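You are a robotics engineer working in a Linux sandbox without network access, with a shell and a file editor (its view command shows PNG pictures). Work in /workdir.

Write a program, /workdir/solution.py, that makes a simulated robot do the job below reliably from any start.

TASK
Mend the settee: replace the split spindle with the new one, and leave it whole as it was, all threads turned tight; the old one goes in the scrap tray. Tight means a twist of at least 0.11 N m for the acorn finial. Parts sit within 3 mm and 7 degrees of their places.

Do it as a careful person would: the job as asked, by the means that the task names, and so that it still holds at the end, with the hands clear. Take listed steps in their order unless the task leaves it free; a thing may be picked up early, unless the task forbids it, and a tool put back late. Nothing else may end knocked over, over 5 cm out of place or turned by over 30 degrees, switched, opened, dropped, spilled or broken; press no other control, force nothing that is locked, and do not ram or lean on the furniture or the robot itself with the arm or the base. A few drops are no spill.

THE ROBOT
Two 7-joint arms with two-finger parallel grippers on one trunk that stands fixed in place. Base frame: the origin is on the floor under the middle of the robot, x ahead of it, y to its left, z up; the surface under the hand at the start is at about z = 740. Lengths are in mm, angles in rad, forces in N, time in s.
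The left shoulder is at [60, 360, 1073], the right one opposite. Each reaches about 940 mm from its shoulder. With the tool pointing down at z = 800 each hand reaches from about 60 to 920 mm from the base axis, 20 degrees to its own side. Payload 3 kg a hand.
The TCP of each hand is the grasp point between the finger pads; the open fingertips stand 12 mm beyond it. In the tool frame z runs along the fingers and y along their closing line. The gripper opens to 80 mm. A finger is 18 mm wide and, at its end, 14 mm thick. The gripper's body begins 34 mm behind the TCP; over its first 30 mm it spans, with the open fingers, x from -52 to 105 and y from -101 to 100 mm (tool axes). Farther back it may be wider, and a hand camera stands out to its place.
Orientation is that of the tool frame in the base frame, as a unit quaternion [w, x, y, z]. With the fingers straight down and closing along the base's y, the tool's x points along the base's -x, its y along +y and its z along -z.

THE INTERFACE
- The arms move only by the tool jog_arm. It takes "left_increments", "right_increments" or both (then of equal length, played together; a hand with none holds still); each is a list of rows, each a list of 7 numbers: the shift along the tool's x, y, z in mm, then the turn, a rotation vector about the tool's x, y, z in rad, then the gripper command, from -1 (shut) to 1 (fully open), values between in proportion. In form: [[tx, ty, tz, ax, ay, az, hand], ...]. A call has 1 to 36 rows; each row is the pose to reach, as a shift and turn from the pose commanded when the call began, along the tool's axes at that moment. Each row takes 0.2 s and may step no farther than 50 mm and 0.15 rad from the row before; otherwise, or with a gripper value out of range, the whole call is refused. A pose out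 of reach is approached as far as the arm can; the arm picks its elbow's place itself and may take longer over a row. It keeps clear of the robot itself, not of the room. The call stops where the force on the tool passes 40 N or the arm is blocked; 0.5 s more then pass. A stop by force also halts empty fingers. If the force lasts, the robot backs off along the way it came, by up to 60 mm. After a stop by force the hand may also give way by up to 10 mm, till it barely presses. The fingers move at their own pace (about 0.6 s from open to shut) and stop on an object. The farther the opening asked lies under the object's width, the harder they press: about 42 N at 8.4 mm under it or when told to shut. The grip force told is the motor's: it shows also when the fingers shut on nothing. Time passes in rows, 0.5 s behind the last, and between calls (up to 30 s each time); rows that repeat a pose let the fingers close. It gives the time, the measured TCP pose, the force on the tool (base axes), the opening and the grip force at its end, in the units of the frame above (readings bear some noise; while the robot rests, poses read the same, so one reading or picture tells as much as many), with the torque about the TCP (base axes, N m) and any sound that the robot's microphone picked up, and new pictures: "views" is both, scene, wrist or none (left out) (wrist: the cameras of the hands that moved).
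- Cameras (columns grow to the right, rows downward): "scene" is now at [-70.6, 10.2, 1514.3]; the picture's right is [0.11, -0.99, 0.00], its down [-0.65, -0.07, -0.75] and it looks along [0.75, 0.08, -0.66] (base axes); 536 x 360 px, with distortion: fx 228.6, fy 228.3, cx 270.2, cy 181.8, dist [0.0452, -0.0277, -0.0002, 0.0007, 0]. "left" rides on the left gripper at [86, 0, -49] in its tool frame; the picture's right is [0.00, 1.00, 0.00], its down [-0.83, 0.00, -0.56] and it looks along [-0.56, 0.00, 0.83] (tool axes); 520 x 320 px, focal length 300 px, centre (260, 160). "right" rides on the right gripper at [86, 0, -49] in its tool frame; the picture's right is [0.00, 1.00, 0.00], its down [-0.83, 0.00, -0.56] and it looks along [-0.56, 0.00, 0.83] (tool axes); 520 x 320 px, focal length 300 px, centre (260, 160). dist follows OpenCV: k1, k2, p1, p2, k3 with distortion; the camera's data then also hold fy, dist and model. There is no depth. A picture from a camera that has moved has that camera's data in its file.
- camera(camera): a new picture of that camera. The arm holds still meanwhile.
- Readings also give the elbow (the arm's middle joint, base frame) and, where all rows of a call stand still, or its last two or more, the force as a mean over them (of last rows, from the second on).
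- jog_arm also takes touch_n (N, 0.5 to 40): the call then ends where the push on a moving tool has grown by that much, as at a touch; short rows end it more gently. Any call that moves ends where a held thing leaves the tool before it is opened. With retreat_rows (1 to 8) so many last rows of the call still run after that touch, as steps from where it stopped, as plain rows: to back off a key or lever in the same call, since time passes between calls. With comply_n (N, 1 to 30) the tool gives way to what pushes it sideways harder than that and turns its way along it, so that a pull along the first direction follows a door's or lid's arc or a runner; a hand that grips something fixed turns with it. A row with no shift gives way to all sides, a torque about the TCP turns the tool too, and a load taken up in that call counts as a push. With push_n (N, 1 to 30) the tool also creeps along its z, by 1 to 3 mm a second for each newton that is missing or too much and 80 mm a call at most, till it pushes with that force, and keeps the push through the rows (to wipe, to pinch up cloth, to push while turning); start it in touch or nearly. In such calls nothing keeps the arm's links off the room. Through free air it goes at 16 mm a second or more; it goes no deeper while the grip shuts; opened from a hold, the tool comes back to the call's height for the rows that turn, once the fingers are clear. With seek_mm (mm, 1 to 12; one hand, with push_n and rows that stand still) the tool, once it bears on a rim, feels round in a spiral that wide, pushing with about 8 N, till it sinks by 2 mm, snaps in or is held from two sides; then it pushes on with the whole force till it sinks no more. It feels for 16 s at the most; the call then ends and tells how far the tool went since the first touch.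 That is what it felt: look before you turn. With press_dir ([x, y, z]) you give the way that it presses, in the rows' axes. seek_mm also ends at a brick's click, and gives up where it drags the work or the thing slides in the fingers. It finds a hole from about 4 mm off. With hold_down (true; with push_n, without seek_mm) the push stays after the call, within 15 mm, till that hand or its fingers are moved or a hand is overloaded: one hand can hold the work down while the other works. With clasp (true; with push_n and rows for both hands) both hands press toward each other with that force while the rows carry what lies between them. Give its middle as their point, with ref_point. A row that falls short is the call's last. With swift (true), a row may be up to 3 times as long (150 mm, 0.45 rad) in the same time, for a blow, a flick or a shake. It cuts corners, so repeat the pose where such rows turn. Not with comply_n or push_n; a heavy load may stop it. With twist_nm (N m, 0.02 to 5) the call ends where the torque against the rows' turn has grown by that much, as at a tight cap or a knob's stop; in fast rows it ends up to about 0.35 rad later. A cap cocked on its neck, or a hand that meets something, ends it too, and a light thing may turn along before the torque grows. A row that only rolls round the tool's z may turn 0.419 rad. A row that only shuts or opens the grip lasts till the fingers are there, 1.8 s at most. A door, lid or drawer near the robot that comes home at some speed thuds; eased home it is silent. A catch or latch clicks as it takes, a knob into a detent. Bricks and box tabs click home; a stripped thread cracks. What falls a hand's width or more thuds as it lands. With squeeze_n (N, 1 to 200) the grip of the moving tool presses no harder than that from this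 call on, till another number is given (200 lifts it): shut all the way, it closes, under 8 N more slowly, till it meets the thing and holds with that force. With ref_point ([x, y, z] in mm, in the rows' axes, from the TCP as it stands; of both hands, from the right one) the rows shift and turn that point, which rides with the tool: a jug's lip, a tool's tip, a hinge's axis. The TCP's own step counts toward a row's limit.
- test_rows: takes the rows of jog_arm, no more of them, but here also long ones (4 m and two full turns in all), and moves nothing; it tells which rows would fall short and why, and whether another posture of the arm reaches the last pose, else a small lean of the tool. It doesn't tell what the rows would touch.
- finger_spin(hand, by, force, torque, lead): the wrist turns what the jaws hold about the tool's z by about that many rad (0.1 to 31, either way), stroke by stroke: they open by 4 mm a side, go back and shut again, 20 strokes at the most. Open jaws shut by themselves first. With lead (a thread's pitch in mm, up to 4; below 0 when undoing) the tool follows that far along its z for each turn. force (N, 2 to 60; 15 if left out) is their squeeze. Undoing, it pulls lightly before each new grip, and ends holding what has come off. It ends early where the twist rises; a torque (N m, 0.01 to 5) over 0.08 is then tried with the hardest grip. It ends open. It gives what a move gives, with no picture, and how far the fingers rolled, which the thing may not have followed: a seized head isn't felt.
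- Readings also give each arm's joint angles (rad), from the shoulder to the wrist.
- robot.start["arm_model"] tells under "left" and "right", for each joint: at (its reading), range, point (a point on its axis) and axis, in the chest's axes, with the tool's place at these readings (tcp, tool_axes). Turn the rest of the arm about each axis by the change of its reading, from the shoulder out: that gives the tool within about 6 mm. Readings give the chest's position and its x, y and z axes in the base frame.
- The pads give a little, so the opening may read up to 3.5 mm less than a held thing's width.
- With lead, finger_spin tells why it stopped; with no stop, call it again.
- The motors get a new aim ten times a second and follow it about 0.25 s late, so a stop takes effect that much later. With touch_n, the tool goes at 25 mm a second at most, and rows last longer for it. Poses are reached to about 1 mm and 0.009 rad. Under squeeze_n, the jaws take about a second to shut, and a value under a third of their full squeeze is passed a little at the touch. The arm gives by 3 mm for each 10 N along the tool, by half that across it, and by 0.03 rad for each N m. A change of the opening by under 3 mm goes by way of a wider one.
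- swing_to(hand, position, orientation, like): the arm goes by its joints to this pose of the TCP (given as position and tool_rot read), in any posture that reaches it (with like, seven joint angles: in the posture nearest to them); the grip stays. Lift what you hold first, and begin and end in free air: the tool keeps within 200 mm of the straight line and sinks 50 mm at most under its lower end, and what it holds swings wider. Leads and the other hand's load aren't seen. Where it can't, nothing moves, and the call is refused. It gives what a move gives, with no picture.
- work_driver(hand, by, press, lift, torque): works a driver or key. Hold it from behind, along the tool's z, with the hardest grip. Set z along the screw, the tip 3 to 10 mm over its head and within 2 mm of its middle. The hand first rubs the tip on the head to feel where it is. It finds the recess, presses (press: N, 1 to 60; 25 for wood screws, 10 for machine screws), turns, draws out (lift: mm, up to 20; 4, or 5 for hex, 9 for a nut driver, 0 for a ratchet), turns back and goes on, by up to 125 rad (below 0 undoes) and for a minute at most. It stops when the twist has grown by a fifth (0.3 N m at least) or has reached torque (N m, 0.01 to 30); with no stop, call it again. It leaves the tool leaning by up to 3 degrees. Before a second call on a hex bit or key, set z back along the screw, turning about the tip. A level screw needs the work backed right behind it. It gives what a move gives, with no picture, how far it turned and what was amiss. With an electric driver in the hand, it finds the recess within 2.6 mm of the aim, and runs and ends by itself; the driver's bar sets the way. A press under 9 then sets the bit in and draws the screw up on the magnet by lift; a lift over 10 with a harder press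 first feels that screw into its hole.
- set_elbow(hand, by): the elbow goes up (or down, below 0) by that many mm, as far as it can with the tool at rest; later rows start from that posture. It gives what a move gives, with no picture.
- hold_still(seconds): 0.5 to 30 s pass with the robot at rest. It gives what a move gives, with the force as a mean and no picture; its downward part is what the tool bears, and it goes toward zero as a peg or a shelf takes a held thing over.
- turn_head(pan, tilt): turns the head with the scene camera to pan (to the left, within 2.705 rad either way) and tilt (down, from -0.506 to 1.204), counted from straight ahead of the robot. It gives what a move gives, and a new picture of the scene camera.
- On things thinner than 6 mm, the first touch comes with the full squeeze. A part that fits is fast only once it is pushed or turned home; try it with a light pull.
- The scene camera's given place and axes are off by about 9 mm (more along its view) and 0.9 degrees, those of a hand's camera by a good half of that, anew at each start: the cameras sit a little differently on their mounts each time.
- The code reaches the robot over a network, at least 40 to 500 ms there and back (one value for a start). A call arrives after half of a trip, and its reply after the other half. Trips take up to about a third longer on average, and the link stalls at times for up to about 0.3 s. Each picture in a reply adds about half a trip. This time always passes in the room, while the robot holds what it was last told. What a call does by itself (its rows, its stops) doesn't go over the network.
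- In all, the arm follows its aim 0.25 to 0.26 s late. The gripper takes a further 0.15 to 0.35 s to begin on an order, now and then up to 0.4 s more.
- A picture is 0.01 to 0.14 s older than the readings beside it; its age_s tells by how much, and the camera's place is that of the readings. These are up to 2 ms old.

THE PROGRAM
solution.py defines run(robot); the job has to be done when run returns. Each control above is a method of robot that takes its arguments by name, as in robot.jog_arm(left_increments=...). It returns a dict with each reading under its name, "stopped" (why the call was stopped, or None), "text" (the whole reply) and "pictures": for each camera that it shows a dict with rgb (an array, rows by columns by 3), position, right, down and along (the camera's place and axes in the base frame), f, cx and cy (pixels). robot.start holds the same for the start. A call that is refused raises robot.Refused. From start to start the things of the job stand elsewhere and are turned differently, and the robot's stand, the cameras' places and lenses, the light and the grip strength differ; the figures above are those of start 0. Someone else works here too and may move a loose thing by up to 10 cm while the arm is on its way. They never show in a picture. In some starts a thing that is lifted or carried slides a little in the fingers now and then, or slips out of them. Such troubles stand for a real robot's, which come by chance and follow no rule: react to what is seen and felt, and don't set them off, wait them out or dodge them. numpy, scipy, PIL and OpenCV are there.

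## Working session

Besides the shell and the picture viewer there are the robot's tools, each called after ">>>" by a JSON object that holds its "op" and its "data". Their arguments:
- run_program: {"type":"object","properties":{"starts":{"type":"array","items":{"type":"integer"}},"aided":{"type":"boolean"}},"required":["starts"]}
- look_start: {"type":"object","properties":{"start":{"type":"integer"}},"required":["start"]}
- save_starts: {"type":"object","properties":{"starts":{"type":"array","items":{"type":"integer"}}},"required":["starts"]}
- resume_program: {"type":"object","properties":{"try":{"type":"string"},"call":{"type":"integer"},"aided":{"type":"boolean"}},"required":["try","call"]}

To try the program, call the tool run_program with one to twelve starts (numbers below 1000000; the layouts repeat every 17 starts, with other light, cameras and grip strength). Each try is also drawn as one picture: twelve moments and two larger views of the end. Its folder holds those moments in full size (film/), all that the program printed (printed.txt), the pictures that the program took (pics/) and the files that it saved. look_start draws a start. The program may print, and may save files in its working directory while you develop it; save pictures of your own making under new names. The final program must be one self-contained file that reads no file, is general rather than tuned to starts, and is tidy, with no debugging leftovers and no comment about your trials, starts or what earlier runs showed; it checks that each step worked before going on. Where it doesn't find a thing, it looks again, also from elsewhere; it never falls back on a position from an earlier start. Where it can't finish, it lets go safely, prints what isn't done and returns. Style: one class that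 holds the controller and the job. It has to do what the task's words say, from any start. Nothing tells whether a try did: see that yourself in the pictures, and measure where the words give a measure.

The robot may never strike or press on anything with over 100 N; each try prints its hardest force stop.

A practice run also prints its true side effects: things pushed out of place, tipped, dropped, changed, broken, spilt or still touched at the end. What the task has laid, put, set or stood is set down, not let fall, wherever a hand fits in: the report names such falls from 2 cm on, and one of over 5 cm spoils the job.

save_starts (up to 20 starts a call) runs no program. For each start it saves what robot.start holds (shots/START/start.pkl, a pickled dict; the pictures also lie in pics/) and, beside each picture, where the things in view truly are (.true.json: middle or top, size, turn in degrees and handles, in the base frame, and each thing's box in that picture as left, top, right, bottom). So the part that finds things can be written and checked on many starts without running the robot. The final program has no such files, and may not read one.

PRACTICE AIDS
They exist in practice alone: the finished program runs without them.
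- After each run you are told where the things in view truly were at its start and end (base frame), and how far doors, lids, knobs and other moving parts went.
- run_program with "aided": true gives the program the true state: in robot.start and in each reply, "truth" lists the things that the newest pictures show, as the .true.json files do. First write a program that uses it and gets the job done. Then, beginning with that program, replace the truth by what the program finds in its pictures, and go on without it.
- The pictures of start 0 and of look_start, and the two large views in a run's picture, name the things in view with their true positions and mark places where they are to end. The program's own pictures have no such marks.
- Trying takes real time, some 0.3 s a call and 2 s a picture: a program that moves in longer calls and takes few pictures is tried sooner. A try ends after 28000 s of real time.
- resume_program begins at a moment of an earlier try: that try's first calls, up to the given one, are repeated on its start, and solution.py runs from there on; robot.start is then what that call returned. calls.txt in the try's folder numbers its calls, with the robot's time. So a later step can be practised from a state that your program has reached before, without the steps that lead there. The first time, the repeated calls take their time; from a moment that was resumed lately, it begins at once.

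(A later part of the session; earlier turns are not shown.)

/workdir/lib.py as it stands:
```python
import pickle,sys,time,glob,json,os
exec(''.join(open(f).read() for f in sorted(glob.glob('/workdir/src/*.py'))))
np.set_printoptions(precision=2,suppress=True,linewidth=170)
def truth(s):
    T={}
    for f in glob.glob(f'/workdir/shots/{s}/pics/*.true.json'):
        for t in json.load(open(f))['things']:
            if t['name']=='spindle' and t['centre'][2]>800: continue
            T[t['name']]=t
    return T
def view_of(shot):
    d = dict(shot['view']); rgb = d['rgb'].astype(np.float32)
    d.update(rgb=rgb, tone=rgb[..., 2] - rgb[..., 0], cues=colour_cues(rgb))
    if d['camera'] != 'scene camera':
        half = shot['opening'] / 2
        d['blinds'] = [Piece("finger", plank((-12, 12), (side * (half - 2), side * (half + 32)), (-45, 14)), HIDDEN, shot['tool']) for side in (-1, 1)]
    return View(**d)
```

```bash
cd /workdir && cat src/b_geom.py src/c_model.py src/g_find.py
```

```text
# ---------------------------------------------------------------------------- geometry

UP = np.array([0.0, 0.0, 1.0])
COMPASS = np.arange(16) * np.pi / 8


def unit(v):
    v = np.asarray(v, float)
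    return v / norm(v, axis=-1, keepdims=True)


def wrap(angle):
    return (angle + np.pi) % (2 * np.pi) - np.pi


def heading_of(v):
    return np.arctan2(v[1], v[0])


def turn(x=0.0, y=0.0, z=0.0):
    """The rotation matrix of a rotation vector."""
    return cv2.Rodrigues(np.array([x, y, z], float))[0]


def frame(position=(0, 0, 0), R=np.eye(3)):
    T = np.eye(4)
    T[:3, :3], T[:3, 3] = R, position
    return T


def nudge(six):
    """The pose change given by a shift and a rotation vector."""
    return frame(six[:3], turn(*six[3:]))


def change(start, end):
    """The shift and rotation vector that lead from one pose to another, in the first's axes."""
    T = inv(start) @ end
    return np.concatenate([T[:3, 3], Rotation.from_matrix(T[:3, :3]).as_rotvec()])


def apply(T, points):
    return np.asarray(points, float) @ T[:3, :3].T + T[:3, 3]


def raised(T, height):
    return frame(T[:3, 3] + height * UP, T[:3, :3])


def backed(T, distance):
    """A tool pose drawn back along its fingers."""
    return T @ frame(-distance * UP)


def tool_at(position, heading, lean=0.0):
    """A tool pose with the fingers down, leant so that they point towards the heading."""
    return frame(position, turn(z=heading) @ turn(y=np.pi - lean))


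def upright_over(grasp, place, heading):
    """The tool pose that holds a thing upright at a place, with the hand on a heading."""
    return frame(place, turn(z=heading + np.pi / 2 - heading_of(grasp[:3, 1]))) @ grasp


def descents(poses):
    """For each tool pose, the run of poses that leads straight down to it."""
    return [[raised(pose, height) for height in (60, 25, 0)] for pose in poses]


def lattice(*axes):
    return np.array(np.meshgrid(*axes, indexing="ij"), float).reshape(len(axes), -1).T


def places_around(centre, span, step):
    """Points on a level square grid."""
    offsets = np.arange(-span, span + 0.1, step)
    return centre + lattice(offsets, offsets, [0])


def cheapest_way(costs, passable):
    """The cheapest chain of passable legs from node 0 to node 1, as its nodes; None if none."""
    costs = costs.copy()
    while True:
        totals, previous = dijkstra(costs, indices=0, return_predecessors=True)
        if totals[1] == np.inf:
            return None
        way = [1]
        while way[0] != 0:
            way.insert(0, int(previous[way[0]]))
        shut = [leg for leg in zip(way, way[1:]) if not passable(*sorted(leg))]
        if not shut:
            return way
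        for a, b in shut:
            costs[a, b] = costs[b, a] = np.inf


def ring(radius, height=0.0, count=12):
    a = np.arange(count) * 2 * np.pi / count
    return np.column_stack([radius * np.cos(a), radius * np.sin(a), np.full(count, height)])


# ---------------------------------------------------------------------------- the parts

Shape = namedtuple("Shape", "rings low high rounding holds")
Piece = namedtuple("Piece", "name shape paint pose")
BLUE, PLAIN, WARM, HIDDEN = 1, 0, -1, 9     # the first three: the sign of blue minus red


def lathe(*profile):
    """A turned shape, from (height, radius) pairs."""
    z, r = np.array(profile, float).T
    rings = np.array([ring(radius, height, 24) for height, radius in profile])
    return Shape(rings, rings.min((0, 1)), rings.max((0, 1)), r.max(),
                 lambda P: np.hypot(P[..., 0], P[..., 1]) <= np.interp(P[..., 2], z, r))


def plank(x, y, z, cut=0.0):
    """A box over three ranges, with its upright corners cut off by so much."""
    (x0, x1), (y0, y1) = sorted(x), sorted(y)
    corners = [(x0, y0), (x1, y0), (x1, y1), (x0, y1)]
    if cut:
        corners = [(x0 + cut, y0), (x1 - cut, y0), (x1, y0 + cut), (x1, y1 - cut),
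                   (x1 - cut, y1), (x0 + cut, y1), (x0, y1 - cut), (x0, y0 + cut)]
    rings = np.array([[(*corner, height) for corner in corners] for height in z], float)
    return Shape(rings, rings.min((0, 1)), rings.max((0, 1)), cut,
                 lambda P: np.minimum(P[..., 0] - x0, x1 - P[..., 0])
                 + np.minimum(P[..., 1] - y0, y1 - P[..., 1]) >= cut)


def parts(shape, paint, places=((0, 0, 0),), R=np.eye(3)):
    return [(shape, paint, frame(place, R)) for place in places]


def spindle(paint):
    body = lathe((-23, 7.5), (-19.2, 7.5), (-15.8, 6), (-6, 9.5), (6, 9.5), (15.8, 6),
                 (19.2, 7.5), (23, 7.5))
    return (parts(body, paint) + parts(lathe((-34, 2.6), (-32.5, 4), (-23, 4)), WARM)
            + parts(lathe((23, 4), (32.5, 4), (34, 2.6)), WARM))


# The settee's origin lies under the middle of its seat; x runs to its right, y to its back.
SIDES = {"left": -1, "right": 1}
SEAT_HALF, SEAT_TOP, TENON, PITCH = np.array([122, 56]), 84, 11, 1.25
LEG = lathe((0, 6), (40, 10.7), (51, 7.4), (57.5, 9.7), (68, 9.7))
STUB = lathe((0, 8.3), (3.6, 8.3), (7, 6.4), (14, 10.6), (21.5, 11), (39, 6.4), (42.5, 8.4),
             (46, 8.4))
ROD = lathe((0, 5.9), (4, 5.9), (8, 4.8), (39, 7.9), (69, 7.9), (100, 4.8), (104, 5.9), (108, 5.9))
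BOBBIN = lathe((0, 9), (3.7, 9), (7.5, 6.9), (18.4, 9.9), (31.6, 9.9), (42.5, 6.9), (46.3, 9),
               (50, 9))
FINIAL = lathe((-20, 10.5), (-16, 10.5), (-12.4, 8.6), (-7.5, 14), (4.3, 14), (15, 3))
FINIAL_TILTS = (0, np.pi / 2, 2.36)     # it can rest on its foot, its belly or its cone
PARTS = {
    "settee": parts(plank((-122, 122), (-56, 56), (68, SEAT_TOP)), BLUE)
    + parts(LEG, BLUE, lattice([-100, 100], [-42, 42], [0]))
    + parts(lathe((-42, 3.9), (42, 3.9)), BLUE, lattice([-100, 100], [0], [36]), turn(x=np.pi / 2))
    + parts(lathe((-100, 3.9), (100, 3.9)), BLUE, [(0, 0, 36)], turn(y=np.pi / 2))
    + parts(ROD, BLUE, lattice([-63, -21, 21, 63], [40], [SEAT_TOP]))
    + parts(STUB, BLUE, lattice([-105, 105], [40], [SEAT_TOP]))
    + parts(lathe((130, 4), (222, 4)), PLAIN, lattice([-105, 105], [40], [0])),
    "crest rail": parts(plank((-127, 127), (-11, 11), (-11, 11)), BLUE),
    "split spindle": spindle(PLAIN),
    "new spindle": spindle(BLUE),
    "scrap tray": parts(plank((-65, 65), (-2, 2), (0, 26)), HIDDEN, lattice([0], [-48, 48], [0]))
    + parts(plank((-2, 2), (-50, 50), (0, 26)), HIDDEN, lattice([-63, 63], [0], [0])),
}
SEATS = {"crest rail": frame((0, 40, 203))}     # where each part sits on the whole settee
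for word, sign in SIDES.items():
    for kind, made_of, y, z in (
            ("spindle", spindle(BLUE), -40, 107),
            ("arm rest", parts(plank((-13, 13), (-96, 16), (-6, 6), 7), BLUE), 40, 136),
            ("bobbin", parts(BOBBIN, WARM), 40, 142),
            ("finial", parts(FINIAL, WARM), 40, 234)):
        PARTS[f"{word} {kind}"] = made_of
        SEATS[f"{word} {kind}"] = frame((105 * sign, y, z))

# Marks are groups of (cue, weight, points): what a thing's pictures should show, and where.
SETTEE_MARKS = (
    ("blue", 1.0, np.vstack([lattice([-100, -35, 35, 100], [-40, 25], [80]),
                             lattice([-110, -55, 0, 55, 110], [40], [203]),
                             lattice([-63, -21, 21, 63], [40], [140]),
                             lattice([-105, 105], [-35, 10], [136])])),
    ("yellow", 0.8, lattice([-105, 105], [40], [167, 230])),
    ("blue", -0.5, np.vstack([lattice([-150, 150], [-40, 40], [76]),
                              lattice([-70, 70], [-85, 85], [76])])))
TRAY_RIM = np.vstack([lattice(np.linspace(-50, 50, 6), [-45, 45], [18]),
                      lattice([-60, 60], np.linspace(-35, 35, 5), [18])])
TRAY_MARKS = (("dark", 1.0, TRAY_RIM), ("dark", -0.5, TRAY_RIM[::2] * (1.4, 1.5, 0)),
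              ("dark", -0.4, lattice([-25, 25], [-10, 10], [4])))
SHEET, SHEET_LEAN = plank((0, 150), (-240, 240), (-100, 310)), frame(R=turn(y=0.52))
SHEET_FOOT = lattice([0], np.linspace(-195, 195, 14), [0])
SHEET_MARKS = (("paper", 0.7, apply(SHEET_LEAN, SHEET_FOOT + 8 * UP)),
               ("paper", 0.3, apply(SHEET_LEAN, lattice([0], [-200, -100, 0, 100, 200], [60, 140, 220]))),
               ("paper", -0.8, SHEET_FOOT - (9, 0, 0)), ("paper", -0.2, lattice([5], [-230, 230], [0])))
SPOT_MARKS = (("bare", 1.0, np.vstack([ring(12, count=4), ring(35), ring(60, count=16), ring(100)])),)
CLUTTER_MARKS = (("wood", 1.0, ring(8, 5, 6)),)
SPINDLE_CORE = np.vstack([lattice([0], [0], [-20, -11, 11, 20]), ring(6, count=4)])
SPINDLE_HALO = np.vstack([ring(17, -15, 6), ring(17, 15, 6), lattice([0], [0], [-42, 42])])
SPINDLE_TIPS = lattice([0], [0], [-31, -27, 27, 31])
NEW_MARKS = (("blue", 1.0, SPINDLE_CORE), ("blue", -0.7, SPINDLE_HALO), ("wood", 0.3, SPINDLE_TIPS))
SPLIT_MARKS = (("wood", 1.0, SPINDLE_TIPS), ("wood", -0.7, SPINDLE_HALO),
               ("wood", -0.7, SPINDLE_CORE), ("blue", -0.5, SPINDLE_CORE), ("dark", 0.3, SPINDLE_CORE))
FINIAL_MARKS = (("yellow", 1.0, np.vstack([ring(8, -18, 4), ring(11, -2, 6), [(0, 0, 11)]])),
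                ("yellow", -0.7, np.vstack([ring(20, -2, 8), ring(13, 14, 4), ring(6, -26, 3)])))
MARKS = {"new spindle": NEW_MARKS, "split spindle": SPLIT_MARKS,
         "left finial": FINIAL_MARKS, "right finial": FINIAL_MARKS}


    # ------------------------------------------------------------------------ finding things

    def follow_settee(self, views, spreads=None):
        """Fit the settee to wide views, with a search if it has moved far; False if that fails."""
        spreads, before = {"settee": SLID, **(spreads or {})}, dict(self.poses)
        for span in (0, 130):
            if span:
                places = places_around(before["settee"][:3, 3], span, 6.5)
                [(_, pose)] = self.search(views, SETTEE_MARKS, places,
                                          [turn(z=a) for a in np.arange(72) * np.pi / 36], self.fitted())
                self.note("settee", pose)
            if match(self.refit(views, spreads), "settee", "crest rail") > 0.6:
                if self.first_place is not None and norm((self.poses["settee"] - before["settee"])[:3, 3]) > 35:
                    self.first_place = self.poses["settee"] @ inv(before["settee"]) @ self.first_place
                return True
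            self.poses = dict(before)
        return False

    def find_settee(self):
        """Find the settee and calibrate both hand cameras on it; gives the views taken."""
        self.parents, self.sheet = {}, []
        for views in self.overviews():
            [(score, pose)] = self.search(views, SETTEE_MARKS, self.table_places(16),
                                          [turn(z=a) for a in np.arange(24) * np.pi / 12], [])
            if score > 0.6:
                break
        else:
            raise RuntimeError("the settee is nowhere to be seen")
        self.note("settee", pose)
        for name, seat in SEATS.items():
            self.note(name, pose @ seat, "settee")
        standing, views = (6, 6, 3, 0, 0, 0.04), []
        for hand, sign in SIDES.items():
            self.use(hand)
            wide = self.look_around(apply(self.where("settee"), (0, 0, 130)), 350,
                                    (-0.6 * sign, 0.9), (0, 1.35), (0.8 * sign, 0.75))
            if not self.follow_settee(wide, {"settee": standing, f"{hand} camera": MOUNT}):
                raise RuntimeError("what was seen is not the settee")
            views += wide + [self.look_at_settee((105 * sign, 40, 200), 160, 0.4 * sign, 0.6),
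                             self.look_at_settee((105 * sign, -30, 110), 170, 0.8 * sign, 0.35)]
        fit = self.refit(views, {"settee": standing, "left camera": MOUNT, "right camera": MOUNT},
                         (6, 4, 2, 2))
        if match(fit, "settee", "crest rail") < 0.65:
            raise RuntimeError("the views of the settee do not agree")
        self.table = self.where("settee")[2, 3]
        return views

    def find_sheet(self, views):
        places = lattice(np.arange(650, 1100, 8), np.arange(-400, 600, 25), [self.table])
        [(score, pose)] = self.search(views, SHEET_MARKS, places,
                                      [turn(z=a) for a in np.arange(-5, 6) * 0.05], [])
        if score > 0.25:
            self.sheet = [Piece("sheet", SHEET, HIDDEN, pose @ frame((-10, 0, 0)) @ SHEET_LEAN)]

    def facing(self):
        """The heading of someone who stands before the settee."""
        return heading_of(self.where("settee")[:3, 1])

    def look_at_settee(self, point, distance, aside, dip):
        return self.look(apply(self.where("settee"), point), distance, self.facing() + aside, dip)

    def blueness(self, views, name):
        """How blue a spindle looks, where the views show it."""
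        pieces, values = self.others([]), []
        for view in self.mounted(views):
            pixels = project(view, apply(self.where(name), lattice([0], [0], range(-9, 10, 3))))
            pixels = pixels[in_picture(view, pixels, 3)]
            hits = first_hits(view.pose[:3, 3], rays(view, pixels), pieces + view.blinds)[0]
            own = [0 <= hit < len(pieces) and pieces[hit].name == name for hit in hits]
            values.extend(sample(view.cues["blue"], pixels[own]))
        if len(values) < 3:
            raise RuntimeError(f"the {name} is hidden")
        return np.mean(values)

    def find(self, name, views=None):
        """Find a loose thing: in the views given or near its last place, then anywhere."""
        if views is None:
            last = np.append(self.where(name)[:2, 3], self.table)
            self.nearer_hand(last)
            views = self.look_around(last, 380, (-0.4, 1.1), (0.5, 1.25))
        tried = []
        for seen in chain([views], self.overviews()):
            for score, guess in self.guesses(seen, name):
                if score > 0.2 and all(norm(guess[:3, 3] - place) > 30 for place in tried):
                    if self.examine(name, guess):
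                        return
                    tried.append(guess[:3, 3])
        raise RuntimeError(f"the {name} is nowhere to be seen")

    def guesses(self, views, name):
        """Scores and poses for a loose thing: the likeliest on the table, then one on the seat."""
        if name == "scrap tray":
            return self.search(views, TRAY_MARKS, self.table_places(8),
                               [turn(z=a) for a in np.arange(12) * np.pi / 12], [name], 3)
        seat = apply(self.where("settee"), lattice(range(-114, 115, 6), range(-48, 49, 6), [SEAT_TOP]))
        on_table = self.search_part(views, name, self.table_places(6), 3)
        return ([guess for guess in on_table if guess[0] > on_table[0][0] - 0.35]
                + self.search_part(views, name, seat)[:1])

    def search_part(self, views, name, places, count=1):
        """Scores and poses, the best first, for a part that rests on one of some places."""
        support = "settee" if places[0, 2] > self.table + 50 else "scrap tray"
        return sorted((guess for height, R in attitudes(name) for guess in self.search(
            views, MARKS[name], places + height * UP, [R], [name, support], count)),
            key=lambda guess: -guess[0])

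    def nearer_hand(self, point):
        self.use(min(HANDS, key=lambda hand: norm(self.from_shoulder(hand, point))
                     + 100 * (hand != self.hand)))

    def examine(self, name, guess):
        """Take a closer look at what may be a loose thing, and note it; False if it is not."""
        self.nearer_hand(guess[:3, 3])
        self.note(name, guess)
        if name == "scrap tray":
            return self.follow_tray(self.look_around(guess[:3, 3], 340, (0, 1.3)))
        views = self.look_around(guess[:3, 3], 230, (-0.55, 0.75), (0, 1.35), (0.55, 0.75))
        return self.follow_part(name, views)

    def follow_part(self, name, views):
        """Correct the place of a loose part, and how it rests; False if it is not about there."""
        guesses = self.search_part(views, name, places_around(self.foot_of(name), 36, 3))
        share, best = 0, self.where(name)
        for score, pose in guesses:
            if share > 0.85 or score < max(guesses[0][0] - 0.25, 0.25):
                break
            self.note(name, pose)
            play = np.array([0.005, 0.005, 0.15]) * self.lies(name)
            found = match(self.refit(views, {name: (6, 6, 2, *play)}, (7, 4, 2)), name)
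            if found > share:
                share, best = found, self.where(name)
        self.note(name, best)
        return share > 0.55

    def foot_of(self, name):
        """The point under a thing's origin, level with its lowest part."""
        return np.append(self.where(name)[:2, 3], vertices(self.pieces([name]))[:, 2].min())

    def lies(self, name):
        return abs(self.where(name)[2, 2]) < 0.9

    def follow_tray(self, views):
        """Correct the place of the tray by some views; False if it is not about there."""
        guess = self.where("scrap tray")
        turns = [turn(z=a) @ guess[:3, :3] for a in np.arange(-6, 7) * 0.05]
        [(score, pose)] = self.search(views, TRAY_MARKS, places_around(guess[:3, 3], 30, 2), turns,
                                      ["scrap tray"])
        if score > 0.35:
            self.note("scrap tray", pose)
        return score > 0.35

    def free_spots(self, name):
        """Bare places on the table, near the settee, where a part can wait; the best first."""
        middle = apply(self.where("settee"), (100 * self.sign, -120, 0))
        views = self.mounted(self.look_around(middle, 480, (-0.4, 1.2), (0.4, 1.35)))
        places = places_around(middle, 270, 30)
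        bare = sweep(views, SPOT_MARKS, places, [np.eye(3)], self.others([]))[0]
        apart = gaps(places + 20 * UP, 0, self.others([name]))
        good = (bare > bare.max() - 0.12) & (bare > 0.6) & (apart > 80)
        if not good.any():
            raise RuntimeError(f"there is no free place for the {name}")
        costs = self.carry_costs(self.where(name)[:3, 3], places) - 5 * bare - np.minimum(apart, 140) / 60
        return places[good][np.argsort(costs[good])[:90]]

    def survey(self):
        views = self.find_settee()
        blue = {word: self.blueness(views, f"{word} spindle") for word in SIDES}
        split, sound = sorted(blue, key=blue.get)
        if blue[sound] - blue[split] < 0.4:
            raise RuntimeError("it is unclear which spindle is split")
        self.sign, self.socket = SIDES[split], SEATS[f"{split} spindle"]
        self.arm_rest, self.bobbin = f"{split} arm rest", f"{split} bobbin"
        self.finial, self.far_finial = f"{split} finial", f"{sound} finial"
        self.note("split spindle", self.where(f"{split} spindle"), "settee")
        del self.parents[f"{split} spindle"]
        self.first_place = self.where("settee")
        self.find_sheet(views)
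        self.find("scrap tray", views)
        self.find("new spindle", views)
```

```bash
cd /workdir && cat lg.sh; grep -n "TROUBLE:\|=====\|INJECT\|EXAMINED" runs/030_start55/log.txt; cat dev/r_steps.py; cat dev/dbg.py | head -120
```

```text
#!/bin/bash
# lg.sh run_dir from to [width]
awk -v a=$2 -v b=$3 '{n=substr($1,2)+0; if (n>=a && n<=b) print}' runs/$1/log.txt | sed -e 's/jog_arm //; s/ \[\]$//; s/force on the tool changed by as much as was asked/TOUCH/; s/  */ /g; s/\[ /[/g; s/ \]/]/g; s/, / /g; s/ r\[0\. 0\. 0\.\]//g' | cut -c1-${4:-200}
20:#38 t84 r2.6 ===== find the parts state saved
32:#67 t136 r4.4 ===== ease the far finial state saved
95:#123 t266 r10.0 ===== take the near finial off state saved
106:#149 t313 r11.1 ===== swing the arm rest aside state saved
126:#174 t352 r11.7 ===== put the split spindle in the scrap tray state saved
178:#232 t427 r14.0 TROUBLE: RuntimeError('it did not go into its hole') ['fit_new_spindle', 'feel_in']
179:#232 t427 r14.0 ===== TROUBLE state saved
221:#280 t481 r15.4 TROUBLE: RuntimeError('it does not stand in the seat') ['fit_new_spindle']
222:#280 t481 r15.4 ===== TROUBLE state saved
557:#464 t904 r21.1 TROUBLE: RuntimeError('no hand can get at the new spindle') ['fit_new_spindle', 'fetch', 'move_aside']
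558:#464 t904 r21.1 ===== TROUBLE state saved
940:#654 t1333 r26.6 TROUBLE: RuntimeError('no hand can get at the new spindle') ['fit_new_spindle', 'fetch', 'move_aside']
941:#654 t1333 r26.6 ===== TROUBLE state saved
1038:#719 t1464 r28.1 TROUBLE: RuntimeError('no hand can get at the new spindle') ['fit_new_spindle', 'fetch', 'move_aside']
1039:#719 t1464 r28.1 ===== TROUBLE state saved
1385:#902 t1847 r33.2 TROUBLE: RuntimeError('no hand can get at the new spindle') ['fit_new_spindle', 'fetch', 'move_aside']
1386:#902 t1847 r33.2 ===== fit the new spindle FAILED state saved
1387:#902 t1847 r33.2 ===== TROUBLE state saved
1389:#904 t1852 r33.2 ===== let go state saved
1390:#905 t1856 r33.3 ===== take the hands clear state saved
def run(robot):
    m = Dev(robot)
    global ATTEMPTS
    if TRIES: ATTEMPTS = TRIES
    try:
        if RESUME: m.load(RESUME)
        steps = m.steps()[FIRST:LAST]; m.steps = lambda: steps
        if LAST < 12:
            for st in steps:
                if not m.attempt(*st): break
        else: m.mend()
    except Exception: print(traceback.format_exc()[-900:]); m.log(traceback.format_exc()[-300:])
    m.finish()

import pickle, time, traceback, os, sys
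np.set_printoptions(precision=1, suppress=True, linewidth=170)
class Proxy:
    def __init__(s, r): s.r = r; s.n = 0; s.start = r.start; s.Refused = r.Refused; s.truth = None; s.pics = 0
    def __getattr__(s, k):
        f = getattr(s.r, k)
        def g(**a):
            s.n += 1
            if k == 'camera': s.pics += 1
            out = f(**a)
            if out.get('truth'): s.truth = out['truth']
            return out
        return g
class Dev(Mender):
    verbose = 1
    def __init__(s, robot):
        s.logf = open('log.txt', 'w'); s.shots = []; s.t0 = time.time()
        super().__init__(Proxy(robot))
    def log(s, *a):
        print(f"#{s.robot.n} t{s.now['time']:.0f} r{(time.time() - s.t0) / 60:.1f}", *a, file=s.logf, flush=True)
    def call(s, control, **a):
        try: st = super().call(control, **a)
        except s.robot.Refused as e: s.log('REFUSED', control, e); raise
        h = s.hand
        if st or 'out of reach' in s.now['text'] or s.verbose > 1 or 'touch_n' in a or (control == 'jog_arm' and s.opening(h) < 30):
            s.log(control, h, s.now[h + '_position'], 'F', s.now[h + '_wrist_force'], 'T', s.now[h + '_ft_torque'], 'op', s.opening(h), f'w{s.wrist():.2f}', (st or '').replace('stopped in ', '').replace(' hand): the', '').split(';')[0][:110], [l[:200] for l in s.now['text'].split('\n') if 'out of reach' in l or l.startswith('sound')])
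        if control == 'swing_to':
            d = np.abs(np.array(a['like']) - s.now[h + '_joint angles']).max()
            if d > 0.3: s.log('swing posture off', np.round(a['like'], 1), np.round(s.now[h + '_joint angles'], 1))
        return st
    def brief(s, n):
        T = s.poses[n]; r = Rotation.from_matrix(T[:3, :3]).as_rotvec()
        if n in SEATS and s.parents.get(n) == 'settee': return f"{n} d{T[:3, 3] - SEATS[n][:3, 3]} r{np.degrees(r)}"
        return f"{n} {T[:3, 3]} r{np.degrees(r)}"
    def refit(s, views, spreads, *a, **k):
        t = time.time(); f = super().refit(views, spreads, *a, **k)
        s.log(f'refit {len(views)}v {time.time() - t:.1f}s settee {match(f, "settee", "crest rail"):.2f} |', ' | '.join(f"{s.brief(n)} m{match(f, n):.2f}/{f.expected[n]}" for n in spreads))
        return f
    def search(s, views, marks, places, turns, without, count=1):
        t = time.time(); r = super().search(views, marks, places, turns, without, count)
        if len(turns) > 1: s.log(f'search {len(views)}v {marks[0][0]} {time.time() - t:.1f}s', [(round(float(sc), 2), p[:3, 3].round().tolist()) for sc, p in r])
        return r
    def search_part(s, views, name, places, count=1):
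        t = time.time(); r = super().search_part(views, name, places, count); out = []
        for sc, p in r:
            if all(norm(p[:3, 3] - o[1]) > 30 for o in out): out.append((round(float(sc), 2), p[:3, 3].round()))
        s.log(f'search_part {len(views)}v {name} {time.time() - t:.1f}s', out[:4]); return r
    def picture(s, camera=None):
        v = super().picture(camera)
        s.shots.append(dict(n=s.robot.n, view=v._replace(rgb=v.rgb.astype(np.uint8), tone=None, cues=None, blinds=[])._asdict(), tool=s.tool(s.hand), hand=s.hand, opening=s.opening(s.hand), poses=dict(s.poses), parents=dict(s.parents), truth=s.robot.truth))
        for n in s.held():
            for t in s.robot.truth or []:
                if 'centre' in t and n.split()[-1] in t['name'] and np.linalg.norm(t['centre'] - s.where(n)[:3, 3]) < 45 and 'arm' not in n:
                    s.log('TRUE in hand', t['name'], apply(inv(s.tool(s.hand)), t['centre']), 'tilt', t.get('tilt'), 'est', s.poses[n][:3, 3], 'tilt', round(float(np.degrees(np.arccos(abs(s.where(n)[2, 2])))), 1))
        pass
        return v
    def route(s, goal):
        t = time.time(); r = super().route(goal)
        if len(r) > 1 or time.time() - t > 1: s.log(f'route {len(r)} legs {time.time() - t:.1f}s')
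        return r
    def blueness(s, v, n):
        b = super().blueness(v, n); s.log('blueness', n, round(float(b), 2)); return b
    KEYS = 'aims grips hand holder table poses parents sign arm_rest bobbin finial far_finial socket first_place'.split()
    def attempt(s, text, step):
        def run():
            try: step()
            except Exception as e: s.log('TROUBLE:', repr(e), [f.name for f in traceback.extract_tb(e.__traceback__)][1:]); raise
        ok = super().attempt(text, step if step in (s.survey, s.withdraw, s.stand_down) else run); s.save(text + ('' if ok else ' FAILED')); pickle.dump(s.shots, open('shots.pkl', 'wb')); return ok
    def withdraw(s):
        s.save('TROUBLE'); super().withdraw()
    def save(s, tag):
        pickle.dump({'sheet': [p.pose for p in s.sheet], **{k: getattr(s, k) for k in s.KEYS}}, open(f'state_{s.robot.n}.pkl', 'wb')); s.log('=====', tag, 'state saved')
    def load(s, path):
        s.__dict__.update(pickle.load(open(path, 'rb'))); s.sheet = [Piece('sheet', SHEET, HIDDEN, p) for p in s.sheet]; s.robot.n = int(path.split('_')[-1][:-4]); s.aims = {h: s.tool(h) for h in HANDS}
    def finish(s):
        pickle.dump(s.shots, open('shots.pkl', 'wb')); print('calls', s.robot.n, 'pics', s.robot.pics, 'time', s.now['time'])
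```

```bash
cd /workdir && ./lg.sh 030_start55 174 290 230
```

```text
#174 t352 r11.6 search_part 3v split spindle 0.3s [(0.73 array([689. -96. 751.])) (0.46 array([659. -102. 751.])) (0.46 array([707. -132. 751.])) (0.32 array([704. -66. 775.]))]
#174 t352 r11.6 refit 3v 0.3s settee 0.82 | split spindle [689.9 -95.2 752.] r[-53. 78.3 53.] m0.70/96
#174 t352 r11.6 refit 3v 0.9s settee 0.82 | split spindle [692.4 -96.3 752.1] r[-48.7 80.1 48.6] m0.43/97
#174 t352 r11.6 refit 3v 0.5s settee 0.82 | split spindle [683.3 -93.2 751.6] r[-63.9 72.6 63.9] m0.41/92
#174 t352 r11.6 refit 3v 0.4s settee 0.82 | split spindle [696.4 -98.7 752.1] r[-41.5 82.9 41.5] m0.35/93
#174 t352 r11.6 refit 3v 0.8s settee 0.82 | split spindle [676.9 -93.1 751.2] r[-73.2 66.7 73.2] m0.30/96
#174 t352 r11.6 refit 3v 0.6s settee 0.82 | split spindle [701.7 -104. 751.8] r[-29.7 86.4 29.7] m0.27/91
#174 t352 r11.7 refit 3v 0.4s settee 0.82 | split spindle [669.7 -94.4 751.4] r[-83.1 59.2 83.1] m0.25/97
#174 t352 r11.7 refit 3v 0.5s settee 0.82 | split spindle [687.3 -94. 751.8] r[-57.5 76.1 57.5] m0.51/94
#174 t352 r11.7 ===== put the split spindle in the scrap tray state saved
#178 t363 r11.8 refit 1v 0.7s settee 0.72 | new spindle [687.2 79.2 773.3] m0.87/136
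#181 t368 r11.8 left [686.6 78.3 780.1] F [-0.6 -0.2 -0.8] T [0.02 -0.04 -0.02] op 32.8 w1.70 
#182 t369 r11.8 left [687.0 78.5 780.0] F [0.7 -0.9 -0.3] T [0.01 0.04 -0.03] op 18.2 w1.70 
#183 t370 r11.8 left [685.9 79.4 857.5] F [-0.6 -0.4 -0.3] T [-0.04 0.04 -0.01] op 18.2 w1.68 
#183 t370 r11.9 route 3 legs 2.0s
#187 t381 r12.0 left [439.0 -96.5 912.0] F [0.0 -0.5 0.8] T [0.0 -0.05 -0.03] op 17.5 w-2.27 
#188 t382 r12.0 left [437.6 -97.2 912.2] F [-0.7 0.4 0.3] T [0.0 -0.03 0.03] op 17.5 w-2.28 
#189 t383 r12.0 left [438.8 -96.3 912.2] F [0.7 -0.5 -0.3] T [0.0 0.02 0.02] op 17.5 w-2.28 
#190 t384 r12.1 left [438.4 -97.5 913.3] F [-0.1 -0.1 -0.6] T [0.0 -0.01 0.01] op 17.5 w-2.28 
#191 t384 r12.1 refit 1v 0.4s settee 0.86 | new spindle [4.6 -0. 7.7] r[-170.9 -34.2 26.8] m0.03/28 | settee [478.8 8.7 738.7] r[-0. -0. -90.5] m0.86/532
#192 t386 r12.1 left [439.7 -95.4 876.3] F [-0.5 -0.3 -0.1] T [0.0 -0.03 0.02] op 17.5 w-2.33 
#193 t387 r12.1 left [440.7 -95.5 875.4] F [-1.1 0.3 -0.1] T [0.0 0.0 -0.03] op 17.5 w-2.33 
#194 t388 r12.1 left [439.1 -95.2 876.1] F [-0.2 -0.1 -0.4] T [0.01 -0.02 -0.02] op 17.5 w-2.33 
#195 t388 r12.1 left [438.6 -96.0 875.0] F [-0.9 0.4 -0.3] T [-0.01 -0.01 0.02] op 17.2 w-2.35 
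#196 t388 r12.2 refit 1v 0.4s settee 0.90 | new spindle [7.3 0.3 10.5] r[-171.2 -34.3 25.8] m0.45/26 | settee [479.1 8.9 738.7] r[-0. -0. -90.5] m0.90/352
#197 t390 r12.2 left [440.7 -96.7 871.8] F [-0.3 0.1 1.5] T [-0.04 0.04 0.01] op 17.2 w-2.33 
#198 t391 r12.2 left [441.7 -95.2 871.8] F [-1.3 -2.2 1.4] T [-0.12 0.06 0.03] op 17.2 w-2.32 
#199 t392 r12.3 left [443.0 -93.9 872.2] F [-0.2 0.0 1.0] T [0.0 -0.03 0.04] op 17.2 w-2.31 
#200 t393 r12.3 left [441.9 -95.1 872.2] F [0.5 0.9 2.2] T [0.02 -0.07 -0.03] op 17.2 w-2.31 
#201 t394 r12.4 left [442.3 -94.4 871.8] F [0.5 0.5 1.3] T [0.01 -0.01 -0.01] op 17.2 w-2.31 row 6 (left TOUCH
#202 t395 r12.5 left [442.3 -94.7 876.7] F [-0.6 0.3 -0.7] T [0.01 0.03 0.02] op 17.2 w-2.31 
#203 t396 r12.5 left [445.3 -95.2 873.0] F [-0.5 0.1 0.3] T [0.01 -0.02 0.01] op 17.2 w-2.31 
#204 t397 r12.5 left [444.5 -95.1 871.8] F [-1.3 0.1 1.7] T [0.04 -0.03 -0.02] op 17.2 w-2.32 
#205 t398 r12.6 left [444.6 -95.6 871.8] F [1.1 -0.7 1.9] T [-0.04 -0.03 0.0] op 17.2 w-2.31 
#206 t400 r12.7 left [444.1 -95.8 871.9] F [0.0 0.2 0.3] T [-0.02 0.03 0.0] op 17.2 w-2.31 row 5 (left TOUCH
#207 t400 r12.7 left [444.2 -95.6 876.7] F [1.3 0.0 -0.6] T [0.0 -0.01 -0.02] op 17.2 w-2.30 
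#208 t401 r12.7 left [441.8 -92.1 872.0] F [0.2 0.5 2.2] T [0.01 -0.01 -0.01] op 17.2 w-2.31 
#209 t402 r12.8 left [440.3 -93.2 871.9] F [1.4 0.1 3.1] T [0.02 -0.05 -0.01] op 17.2 w-2.33 
#210 t403 r12.9 left [440.3 -93.2 871.9] F [0.7 0.7 2.4] T [0.02 -0.03 -0.01] op 17.2 w-2.33 
#211 t404 r12.9 left [440.3 -92.5 871.9] F [-0.7 -0.9 1.0] T [-0.03 0.03 -0.02] op 17.2 w-2.31 
#212 t406 r13.0 left [441.6 -93.0 872.0] F [-0.3 0.5 1.0] T [0.02 0.0 0.02] op 17.2 w-2.31 row 5 (left TOUCH
#213 t406 r13.1 left [442.5 -93.2 877.3] F [-0.9 0.3 -0.1] T [0.0 -0.01 0.0] op 17.2 w-2.30 
#214 t407 r13.1 left [440.9 -97.9 872.1] F [0.1 -0.7 0.6] T [0.0 0.01 -0.02] op 17.2 w-2.33 
#215 t409 r13.2 left [441.1 -98.3 871.4] F [0.0 0.9 -0.3] T [0.01 0.01 -0.01] op 17.2 w-2.32 row 5 (left TOUCH
#216 t410 r13.2 left [440.8 -98.0 875.4] F [0.4 1.2 -1.8] T [-0.01 0.03 -0.03] op 17.2 w-2.32 
#217 t411 r13.2 left [443.0 -94.8 872.4] F [-1.0 -2.2 3.8] T [-0.07 0.04 -0.01] op 17.2 w-2.31 
#218 t412 r13.3 left [443.6 -93.1 872.4] F [-1.7 -3.1 3.4] T [-0.17 0.02 0.01] op 17.2 w-2.31 
#219 t414 r13.4 left [442.9 -92.0 863.2] F [-0.6 -1.2 -0.7] T [0.0 0.0 0.05] op 17.2 w-2.33 row 9 (left TOUCH
#220 t415 r13.5 left [443.9 -90.6 868.1] F [-0.7 0.5 -2.5] T [0.02 0.01 0.0] op 17.2 w-2.32 
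#221 t416 r13.5 left [439.9 -94.3 872.7] F [-0.2 -1.0 -0.7] T [-0.01 -0.01 0.01] op 17.2 w-2.32 
#222 t417 r13.6 left [439.9 -95.3 872.3] F [-0.6 0.2 2.1] T [0.06 0.03 0.01] op 17.2 w-2.32 
#223 t418 r13.6 left [439.9 -95.3 872.3] F [1.2 0.7 2.9] T [0.03 0.03 -0.02] op 17.2 w-2.32 
#224 t418 r13.7 left [439.6 -95.0 872.3] F [0.5 0.4 2.1] T [0.13 0.03 0.0] op 17.2 w-2.32 
#225 t420 r13.8 left [439.6 -95.6 871.9] F [-1.0 -0.3 1.3] T [0.0 0.0 0.02] op 17.2 w-2.32 row 5 (left TOUCH
#226 t421 r13.8 left [438.4 -95.1 876.0] F [-0.2 1.0 -0.2] T [-0.02 -0.05 -0.01] op 17.2 w-2.32 
#227 t422 r13.8 left [442.9 -96.2 872.1] F [-0.9 -0.3 0.4] T [0.0 -0.01 0.01] op 17.2 w-2.32 
#228 t423 r13.8 left [443.0 -97.2 872.0] F [1.3 1.5 2.3] T [0.08 0.02 -0.03] op 17.2 w-2.31 
#229 t423 r13.9 left [442.7 -97.1 872.0] F [0.1 0.4 2.6] T [0.04 0.04 -0.01] op 17.2 w-2.32 
#230 t424 r13.9 left [443.3 -97.5 872.0] F [-1.8 0.8 3.4] T [0.07 0.09 0.01] op 17.2 w-2.31 
#231 t426 r14.0 left [444.6 -97.5 871.5] F [-0.4 1.0 0.0] T [0.0 -0.03 -0.01] op 17.2 w-2.32 row 5 (left TOUCH
#232 t427 r14.0 left [443.1 -98.2 875.3] F [-0.3 0.2 -0.8] T [0.01 0.01 0.01] op 17.2 w-2.31 
#232 t427 r14.0 TROUBLE: RuntimeError('it did not go into its hole') ['fit_new_spindle' 'feel_in']
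#232 t427 r14.0 ===== TROUBLE state saved
#233 t430 r14.1 left [442.9 -96.7 934.8] F [-0.1 0.4 0.5] T [-0.01 0.0 0.01] op 17.2 w-2.25 
#235 t432 r14.1 refit 1v 0.2s settee 0.95 | settee [478.9 11.6 738.7] r[-0. -0. -91.1] m0.94/277
#237 t434 r14.2 refit 2v 0.7s settee 0.94 | settee [479. 11.8 738.7] r[-0. -0. -91.1] m0.93/728 | crest rail d[0.2 0. 0.] r[0. -0.2 0.] m0.95/119 | right bobbin d[0. 0. 0.8] m0.71/37 | right arm rest d[0.3 1. -1.3] r[-1.3 0.8 50.6
#239 t437 r14.2 left [441.9 -91.2 917.4] F [-0.8 -0.9 -0.3] T [-0.02 0.0 -0.01] op 17.2 w-2.25 
#240 t438 r14.2 left [440.6 -90.9 918.2] F [-0.3 -0.2 -0.8] T [0.04 0.02 0.03] op 17.2 w-2.26 
#241 t438 r14.2 left [441.3 -92.4 918.1] F [-1.0 -0.9 0.3] T [0.01 0.03 -0.01] op 17.2 w-2.27 
#242 t439 r14.2 left [440.7 -92.0 918.3] F [0.6 0.0 -0.7] T [-0.02 -0.01 -0.01] op 17.2 w-2.26 
#243 t439 r14.2 refit 1v 0.4s settee 0.94 | new spindle [9.3 0.3 11.5] r[-171. -34.2 26.6] m0.31/31 | settee [478.4 12.1 738.7] r[-0. -0. -91.1] m0.94/540
#244 t441 r14.2 left [442.3 -91.8 878.3] F [-0.3 0.5 0.3] T [-0.01 0.01 0.03] op 17.2 w-2.33 
#245 t442 r14.3 left [442.0 -91.5 880.4] F [0.2 0.4 0.0] T [-0.03 0.02 -0.01] op 17.2 w-2.32 
#246 t442 r14.3 refit 1v 0.3s settee 0.96 | new spindle [10.5 0. 9.7] r[-170.5 -34.1 28.3] m0.34/30 | settee [477.9 12.1 738.7] r[-0. -0. -91.] m0.96/373
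#247 t444 r14.3 left [442.2 -91.0 873.0] F [-0.1 -0.1 1.0] T [0.0 -0.01 0.04] op 17.2 w-2.36 
#248 t444 r14.3 left [442.3 -90.9 873.1] F [-0.2 0.1 0.3] T [0.01 0.02 0.03] op 17.2 w-2.36 
#249 t445 r14.3 left [442.1 -90.8 872.1] F [0.0 0.6 0.7] T [-0.01 -0.03 -0.02] op 17.2 w-2.37 
#250 t446 r14.3 left [442.1 -90.8 872.1] F [-0.2 0.1 0.6] T [0.02 -0.03 -0.04] op 17.2 w-2.37 
#251 t449 r14.4 left [443.4 -91.2 863.5] F [-0.4 0.5 0.6] T [0.06 -0.06 0.02] op 17.2 w-2.38 row 9 (left TOUCH
#252 t449 r14.5 left [443.9 -89.5 867.4] F [1.2 1.8 -1.7] T [0.05 -0.07 0.01] op 17.2 w-2.37 
#253 t450 r14.5 left [444.9 -90.5 872.2] F [0.1 -0.5 -0.8] T [-0.01 0.0 0.03] op 17.2 w-2.36 
#254 t451 r14.6 left [445.1 -90.1 871.0] F [-1.0 0.2 0.1] T [0.0 0.02 -0.01] op 17.2 w-2.37 
#255 t452 r14.6 left [444.7 -91.5 872.1] F [0.4 0.9 0.2] T [-0.02 -0.01 -0.01] op 17.2 w-2.37 
#256 t453 r14.6 left [444.6 -91.4 873.1] F [0.4 0.5 1.1] T [-0.01 0.0 0.01] op 17.2 w-2.35 
#257 t455 r14.7 left [447.0 -90.2 863.1] F [0.0 0.7 1.3] T [0.05 -0.03 -0.03] op 17.2 w-2.37 row 10 (left TOUCH
#258 t456 r14.8 left [446.1 -91.1 868.9] F [0.5 -0.1 -0.2] T [0.0 0.05 -0.02] op 17.2 w-2.36 
#259 t457 r14.8 left [441.1 -89.9 872.3] F [-0.1 0.5 0.5] T [0.05 0.02 0.02] op 17.2 w-2.37 
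#260 t458 r14.8 left [441.4 -88.9 873.1] F [0.0 -0.4 -1.0] T [-0.03 0.02 0.01] op 17.2 w-2.37 
#261 t459 r14.8 left [440.6 -87.7 873.3] F [-0.3 -1.0 -0.6] T [0.02 -0.04 -0.02] op 17.2 w-2.37 
#262 t460 r14.8 left [440.9 -88.2 871.6] F [0.1 0.7 0.2] T [0.01 -0.01 0.01] op 17.2 w-2.36 
#263 t462 r14.9 left [442.5 -89.3 867.4] F [0.6 -1.3 1.6] T [-0.02 -0.04 0.01] op 17.2 w-2.38 row 8 (left TOUCH
#264 t463 r14.9 left [440.2 -89.3 870.6] F [0.0 -0.1 -0.4] T [0.01 0.0 0.0] op 17.2 w-2.37 
#265 t464 r14.9 left [439.7 -92.4 870.7] F [0.5 -0.2 -0.2] T [-0.01 -0.04 0.01] op 17.2 w-2.36 
#266 t464 r14.9 left [441.6 -93.1 872.1] F [-0.5 -0.1 -0.4] T [0.03 -0.02 0.0] op 17.2 w-2.38 
#267 t465 r15.0 left [441.5 -93.0 872.1] F [-0.1 0.8 -0.2] T [0.02 0.03 -0.01] op 17.2 w-2.37 
#268 t468 r15.0 left [442.0 -92.6 868.2] F [0.4 0.5 1.9] T [-0.01 0.0 -0.02] op 17.2 w-2.38 row 8 (left TOUCH
#269 t468 r15.1 left [440.2 -92.3 872.8] F [1.1 -0.6 -0.8] T [-0.03 -0.04 0.02] op 17.2 w-2.37 
#270 t469 r15.1 left [441.8 -88.4 872.5] F [0.0 0.5 0.2] T [0.03 -0.02 0.03] op 17.2 w-2.37 
#271 t470 r15.1 left [443.6 -89.2 873.0] F [0.1 0.8 -0.1] T [0.01 0.02 0.0] op 17.2 w-2.35 
#272 t471 r15.1 left [443.7 -87.8 871.4] F [-0.7 -0.3 -0.7] T [0.01 0.0 0.02] op 17.2 w-2.37 
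#273 t472 r15.1 left [443.6 -89.0 871.8] F [-0.4 -0.4 -0.5] T [0.0 -0.02 0.0] op 17.2 w-2.37 
#274 t474 r15.2 left [446.6 -88.9 861.1] F [0.0 -0.5 0.7] T [0.0 -0.04 0.02] op 17.2 w-2.38 row 10 (left TOUCH
#278 t479 r15.4 refit 1v 0.4s settee 0.95 | settee [471.6 12.2 738.7] r[-0. -0. -92.9] m0.94/334
#280 t481 r15.4 refit 2v 0.7s settee 0.96 | settee [472.2 11.9 738.7] r[-0. -0. -92.6] m0.95/777 | crest rail d[0.2 0. -0.2] r[0. -0.1 0.] m0.96/192 | right bobbin d[0. 0. 1.1] m0.66/53 | right arm rest d[0.2 1.5 -1.5] r[-1.1 2.8 
#280 t481 r15.4 TROUBLE: RuntimeError('it does not stand in the seat') ['fit_new_spindle']
#280 t481 r15.4 ===== TROUBLE state saved
#282 t486 r15.4 left [373.7 -122.8 1073.5] F [-0.3 0.0 0.0] T [0.02 -0.02 0.01] op 48.4 w-2.35 
#284 t488 r15.5 refit 1v 0.3s settee 0.95 | settee [472.3 11.1 738.7] r[-0. -0. -92.6] m0.93/321
#286 t491 r15.5 refit 2v 0.6s settee 0.97 | settee [472.2 11.5 738.7] r[-0. -0. -92.6] m0.97/768 | crest rail d[0.2 0. 0.1] r[0. -0.1 0.] m0.95/243 | right bobbin d[0. 0. 1.2] m0.66/65 | right arm rest d[0.4 1.2 -1.2] r[-2.7 4.4 4
```

```bash
cd /workdir && cat show.py; python3 show.py 030_start55 191,196,243,246 1.4
```

```text
from lib import *
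class Off(Mender):
    def __init__(s, shot):
        s.poses, s.parents, s.hand, s._tool = dict(shot['poses']), dict(shot['parents']), shot['hand'], shot['tool']
        s.table = 740.; s.holder=None; s.sheet=[]
    def tool(s, hand): return s._tool
def shots(run): return pickle.load(open(f'/workdir/runs/{run}/shots.pkl','rb'))
def draw(shot, poses=None, scale=2, overlay=True):
    m = Off(shot)
    if poses: m.poses = poses
    v = view_of(shot); img = cv2.resize(shot['view']['rgb'], None, fx=scale, fy=scale, interpolation=cv2.INTER_CUBIC)[..., ::-1].copy()
    if overlay and m.parents:
        v = m.mounted([v])[0]
        e, sh, px, nm, ow, sg = outline(v, m.others([]))
        for p in px: cv2.circle(img, tuple(int(round(c)) for c in (p + .5) * scale), 1, (0, 0, 255), -1)
    cv2.putText(img, str(shot['n']), (5, 20), 0, 0.7, (0, 255, 0), 2)
    return img
def sheet(imgs, cols, name):
    h = max(i.shape[0] for i in imgs); w = max(i.shape[1] for i in imgs)
    out = np.zeros((h * -(-len(imgs) // cols), w * cols, 3), np.uint8)
    for k, i in enumerate(imgs): out[k // cols * h:k // cols * h + i.shape[0], k % cols * w:k % cols * w + i.shape[1]] = i
    cv2.imwrite(f'/workdir/v/{name}.png', out)
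if __name__ == '__main__':
    S = shots(sys.argv[1]); ns = [int(a) for a in sys.argv[2].split(',')]
    scale = float(sys.argv[3]) if len(sys.argv) > 3 else 1.5
    sheet([draw(min(S, key=lambda s: abs(s['n'] - n)), scale=scale, overlay=len(sys.argv) < 5) for n in ns], 2 if scale > 1.2 else 3, 'show')
```

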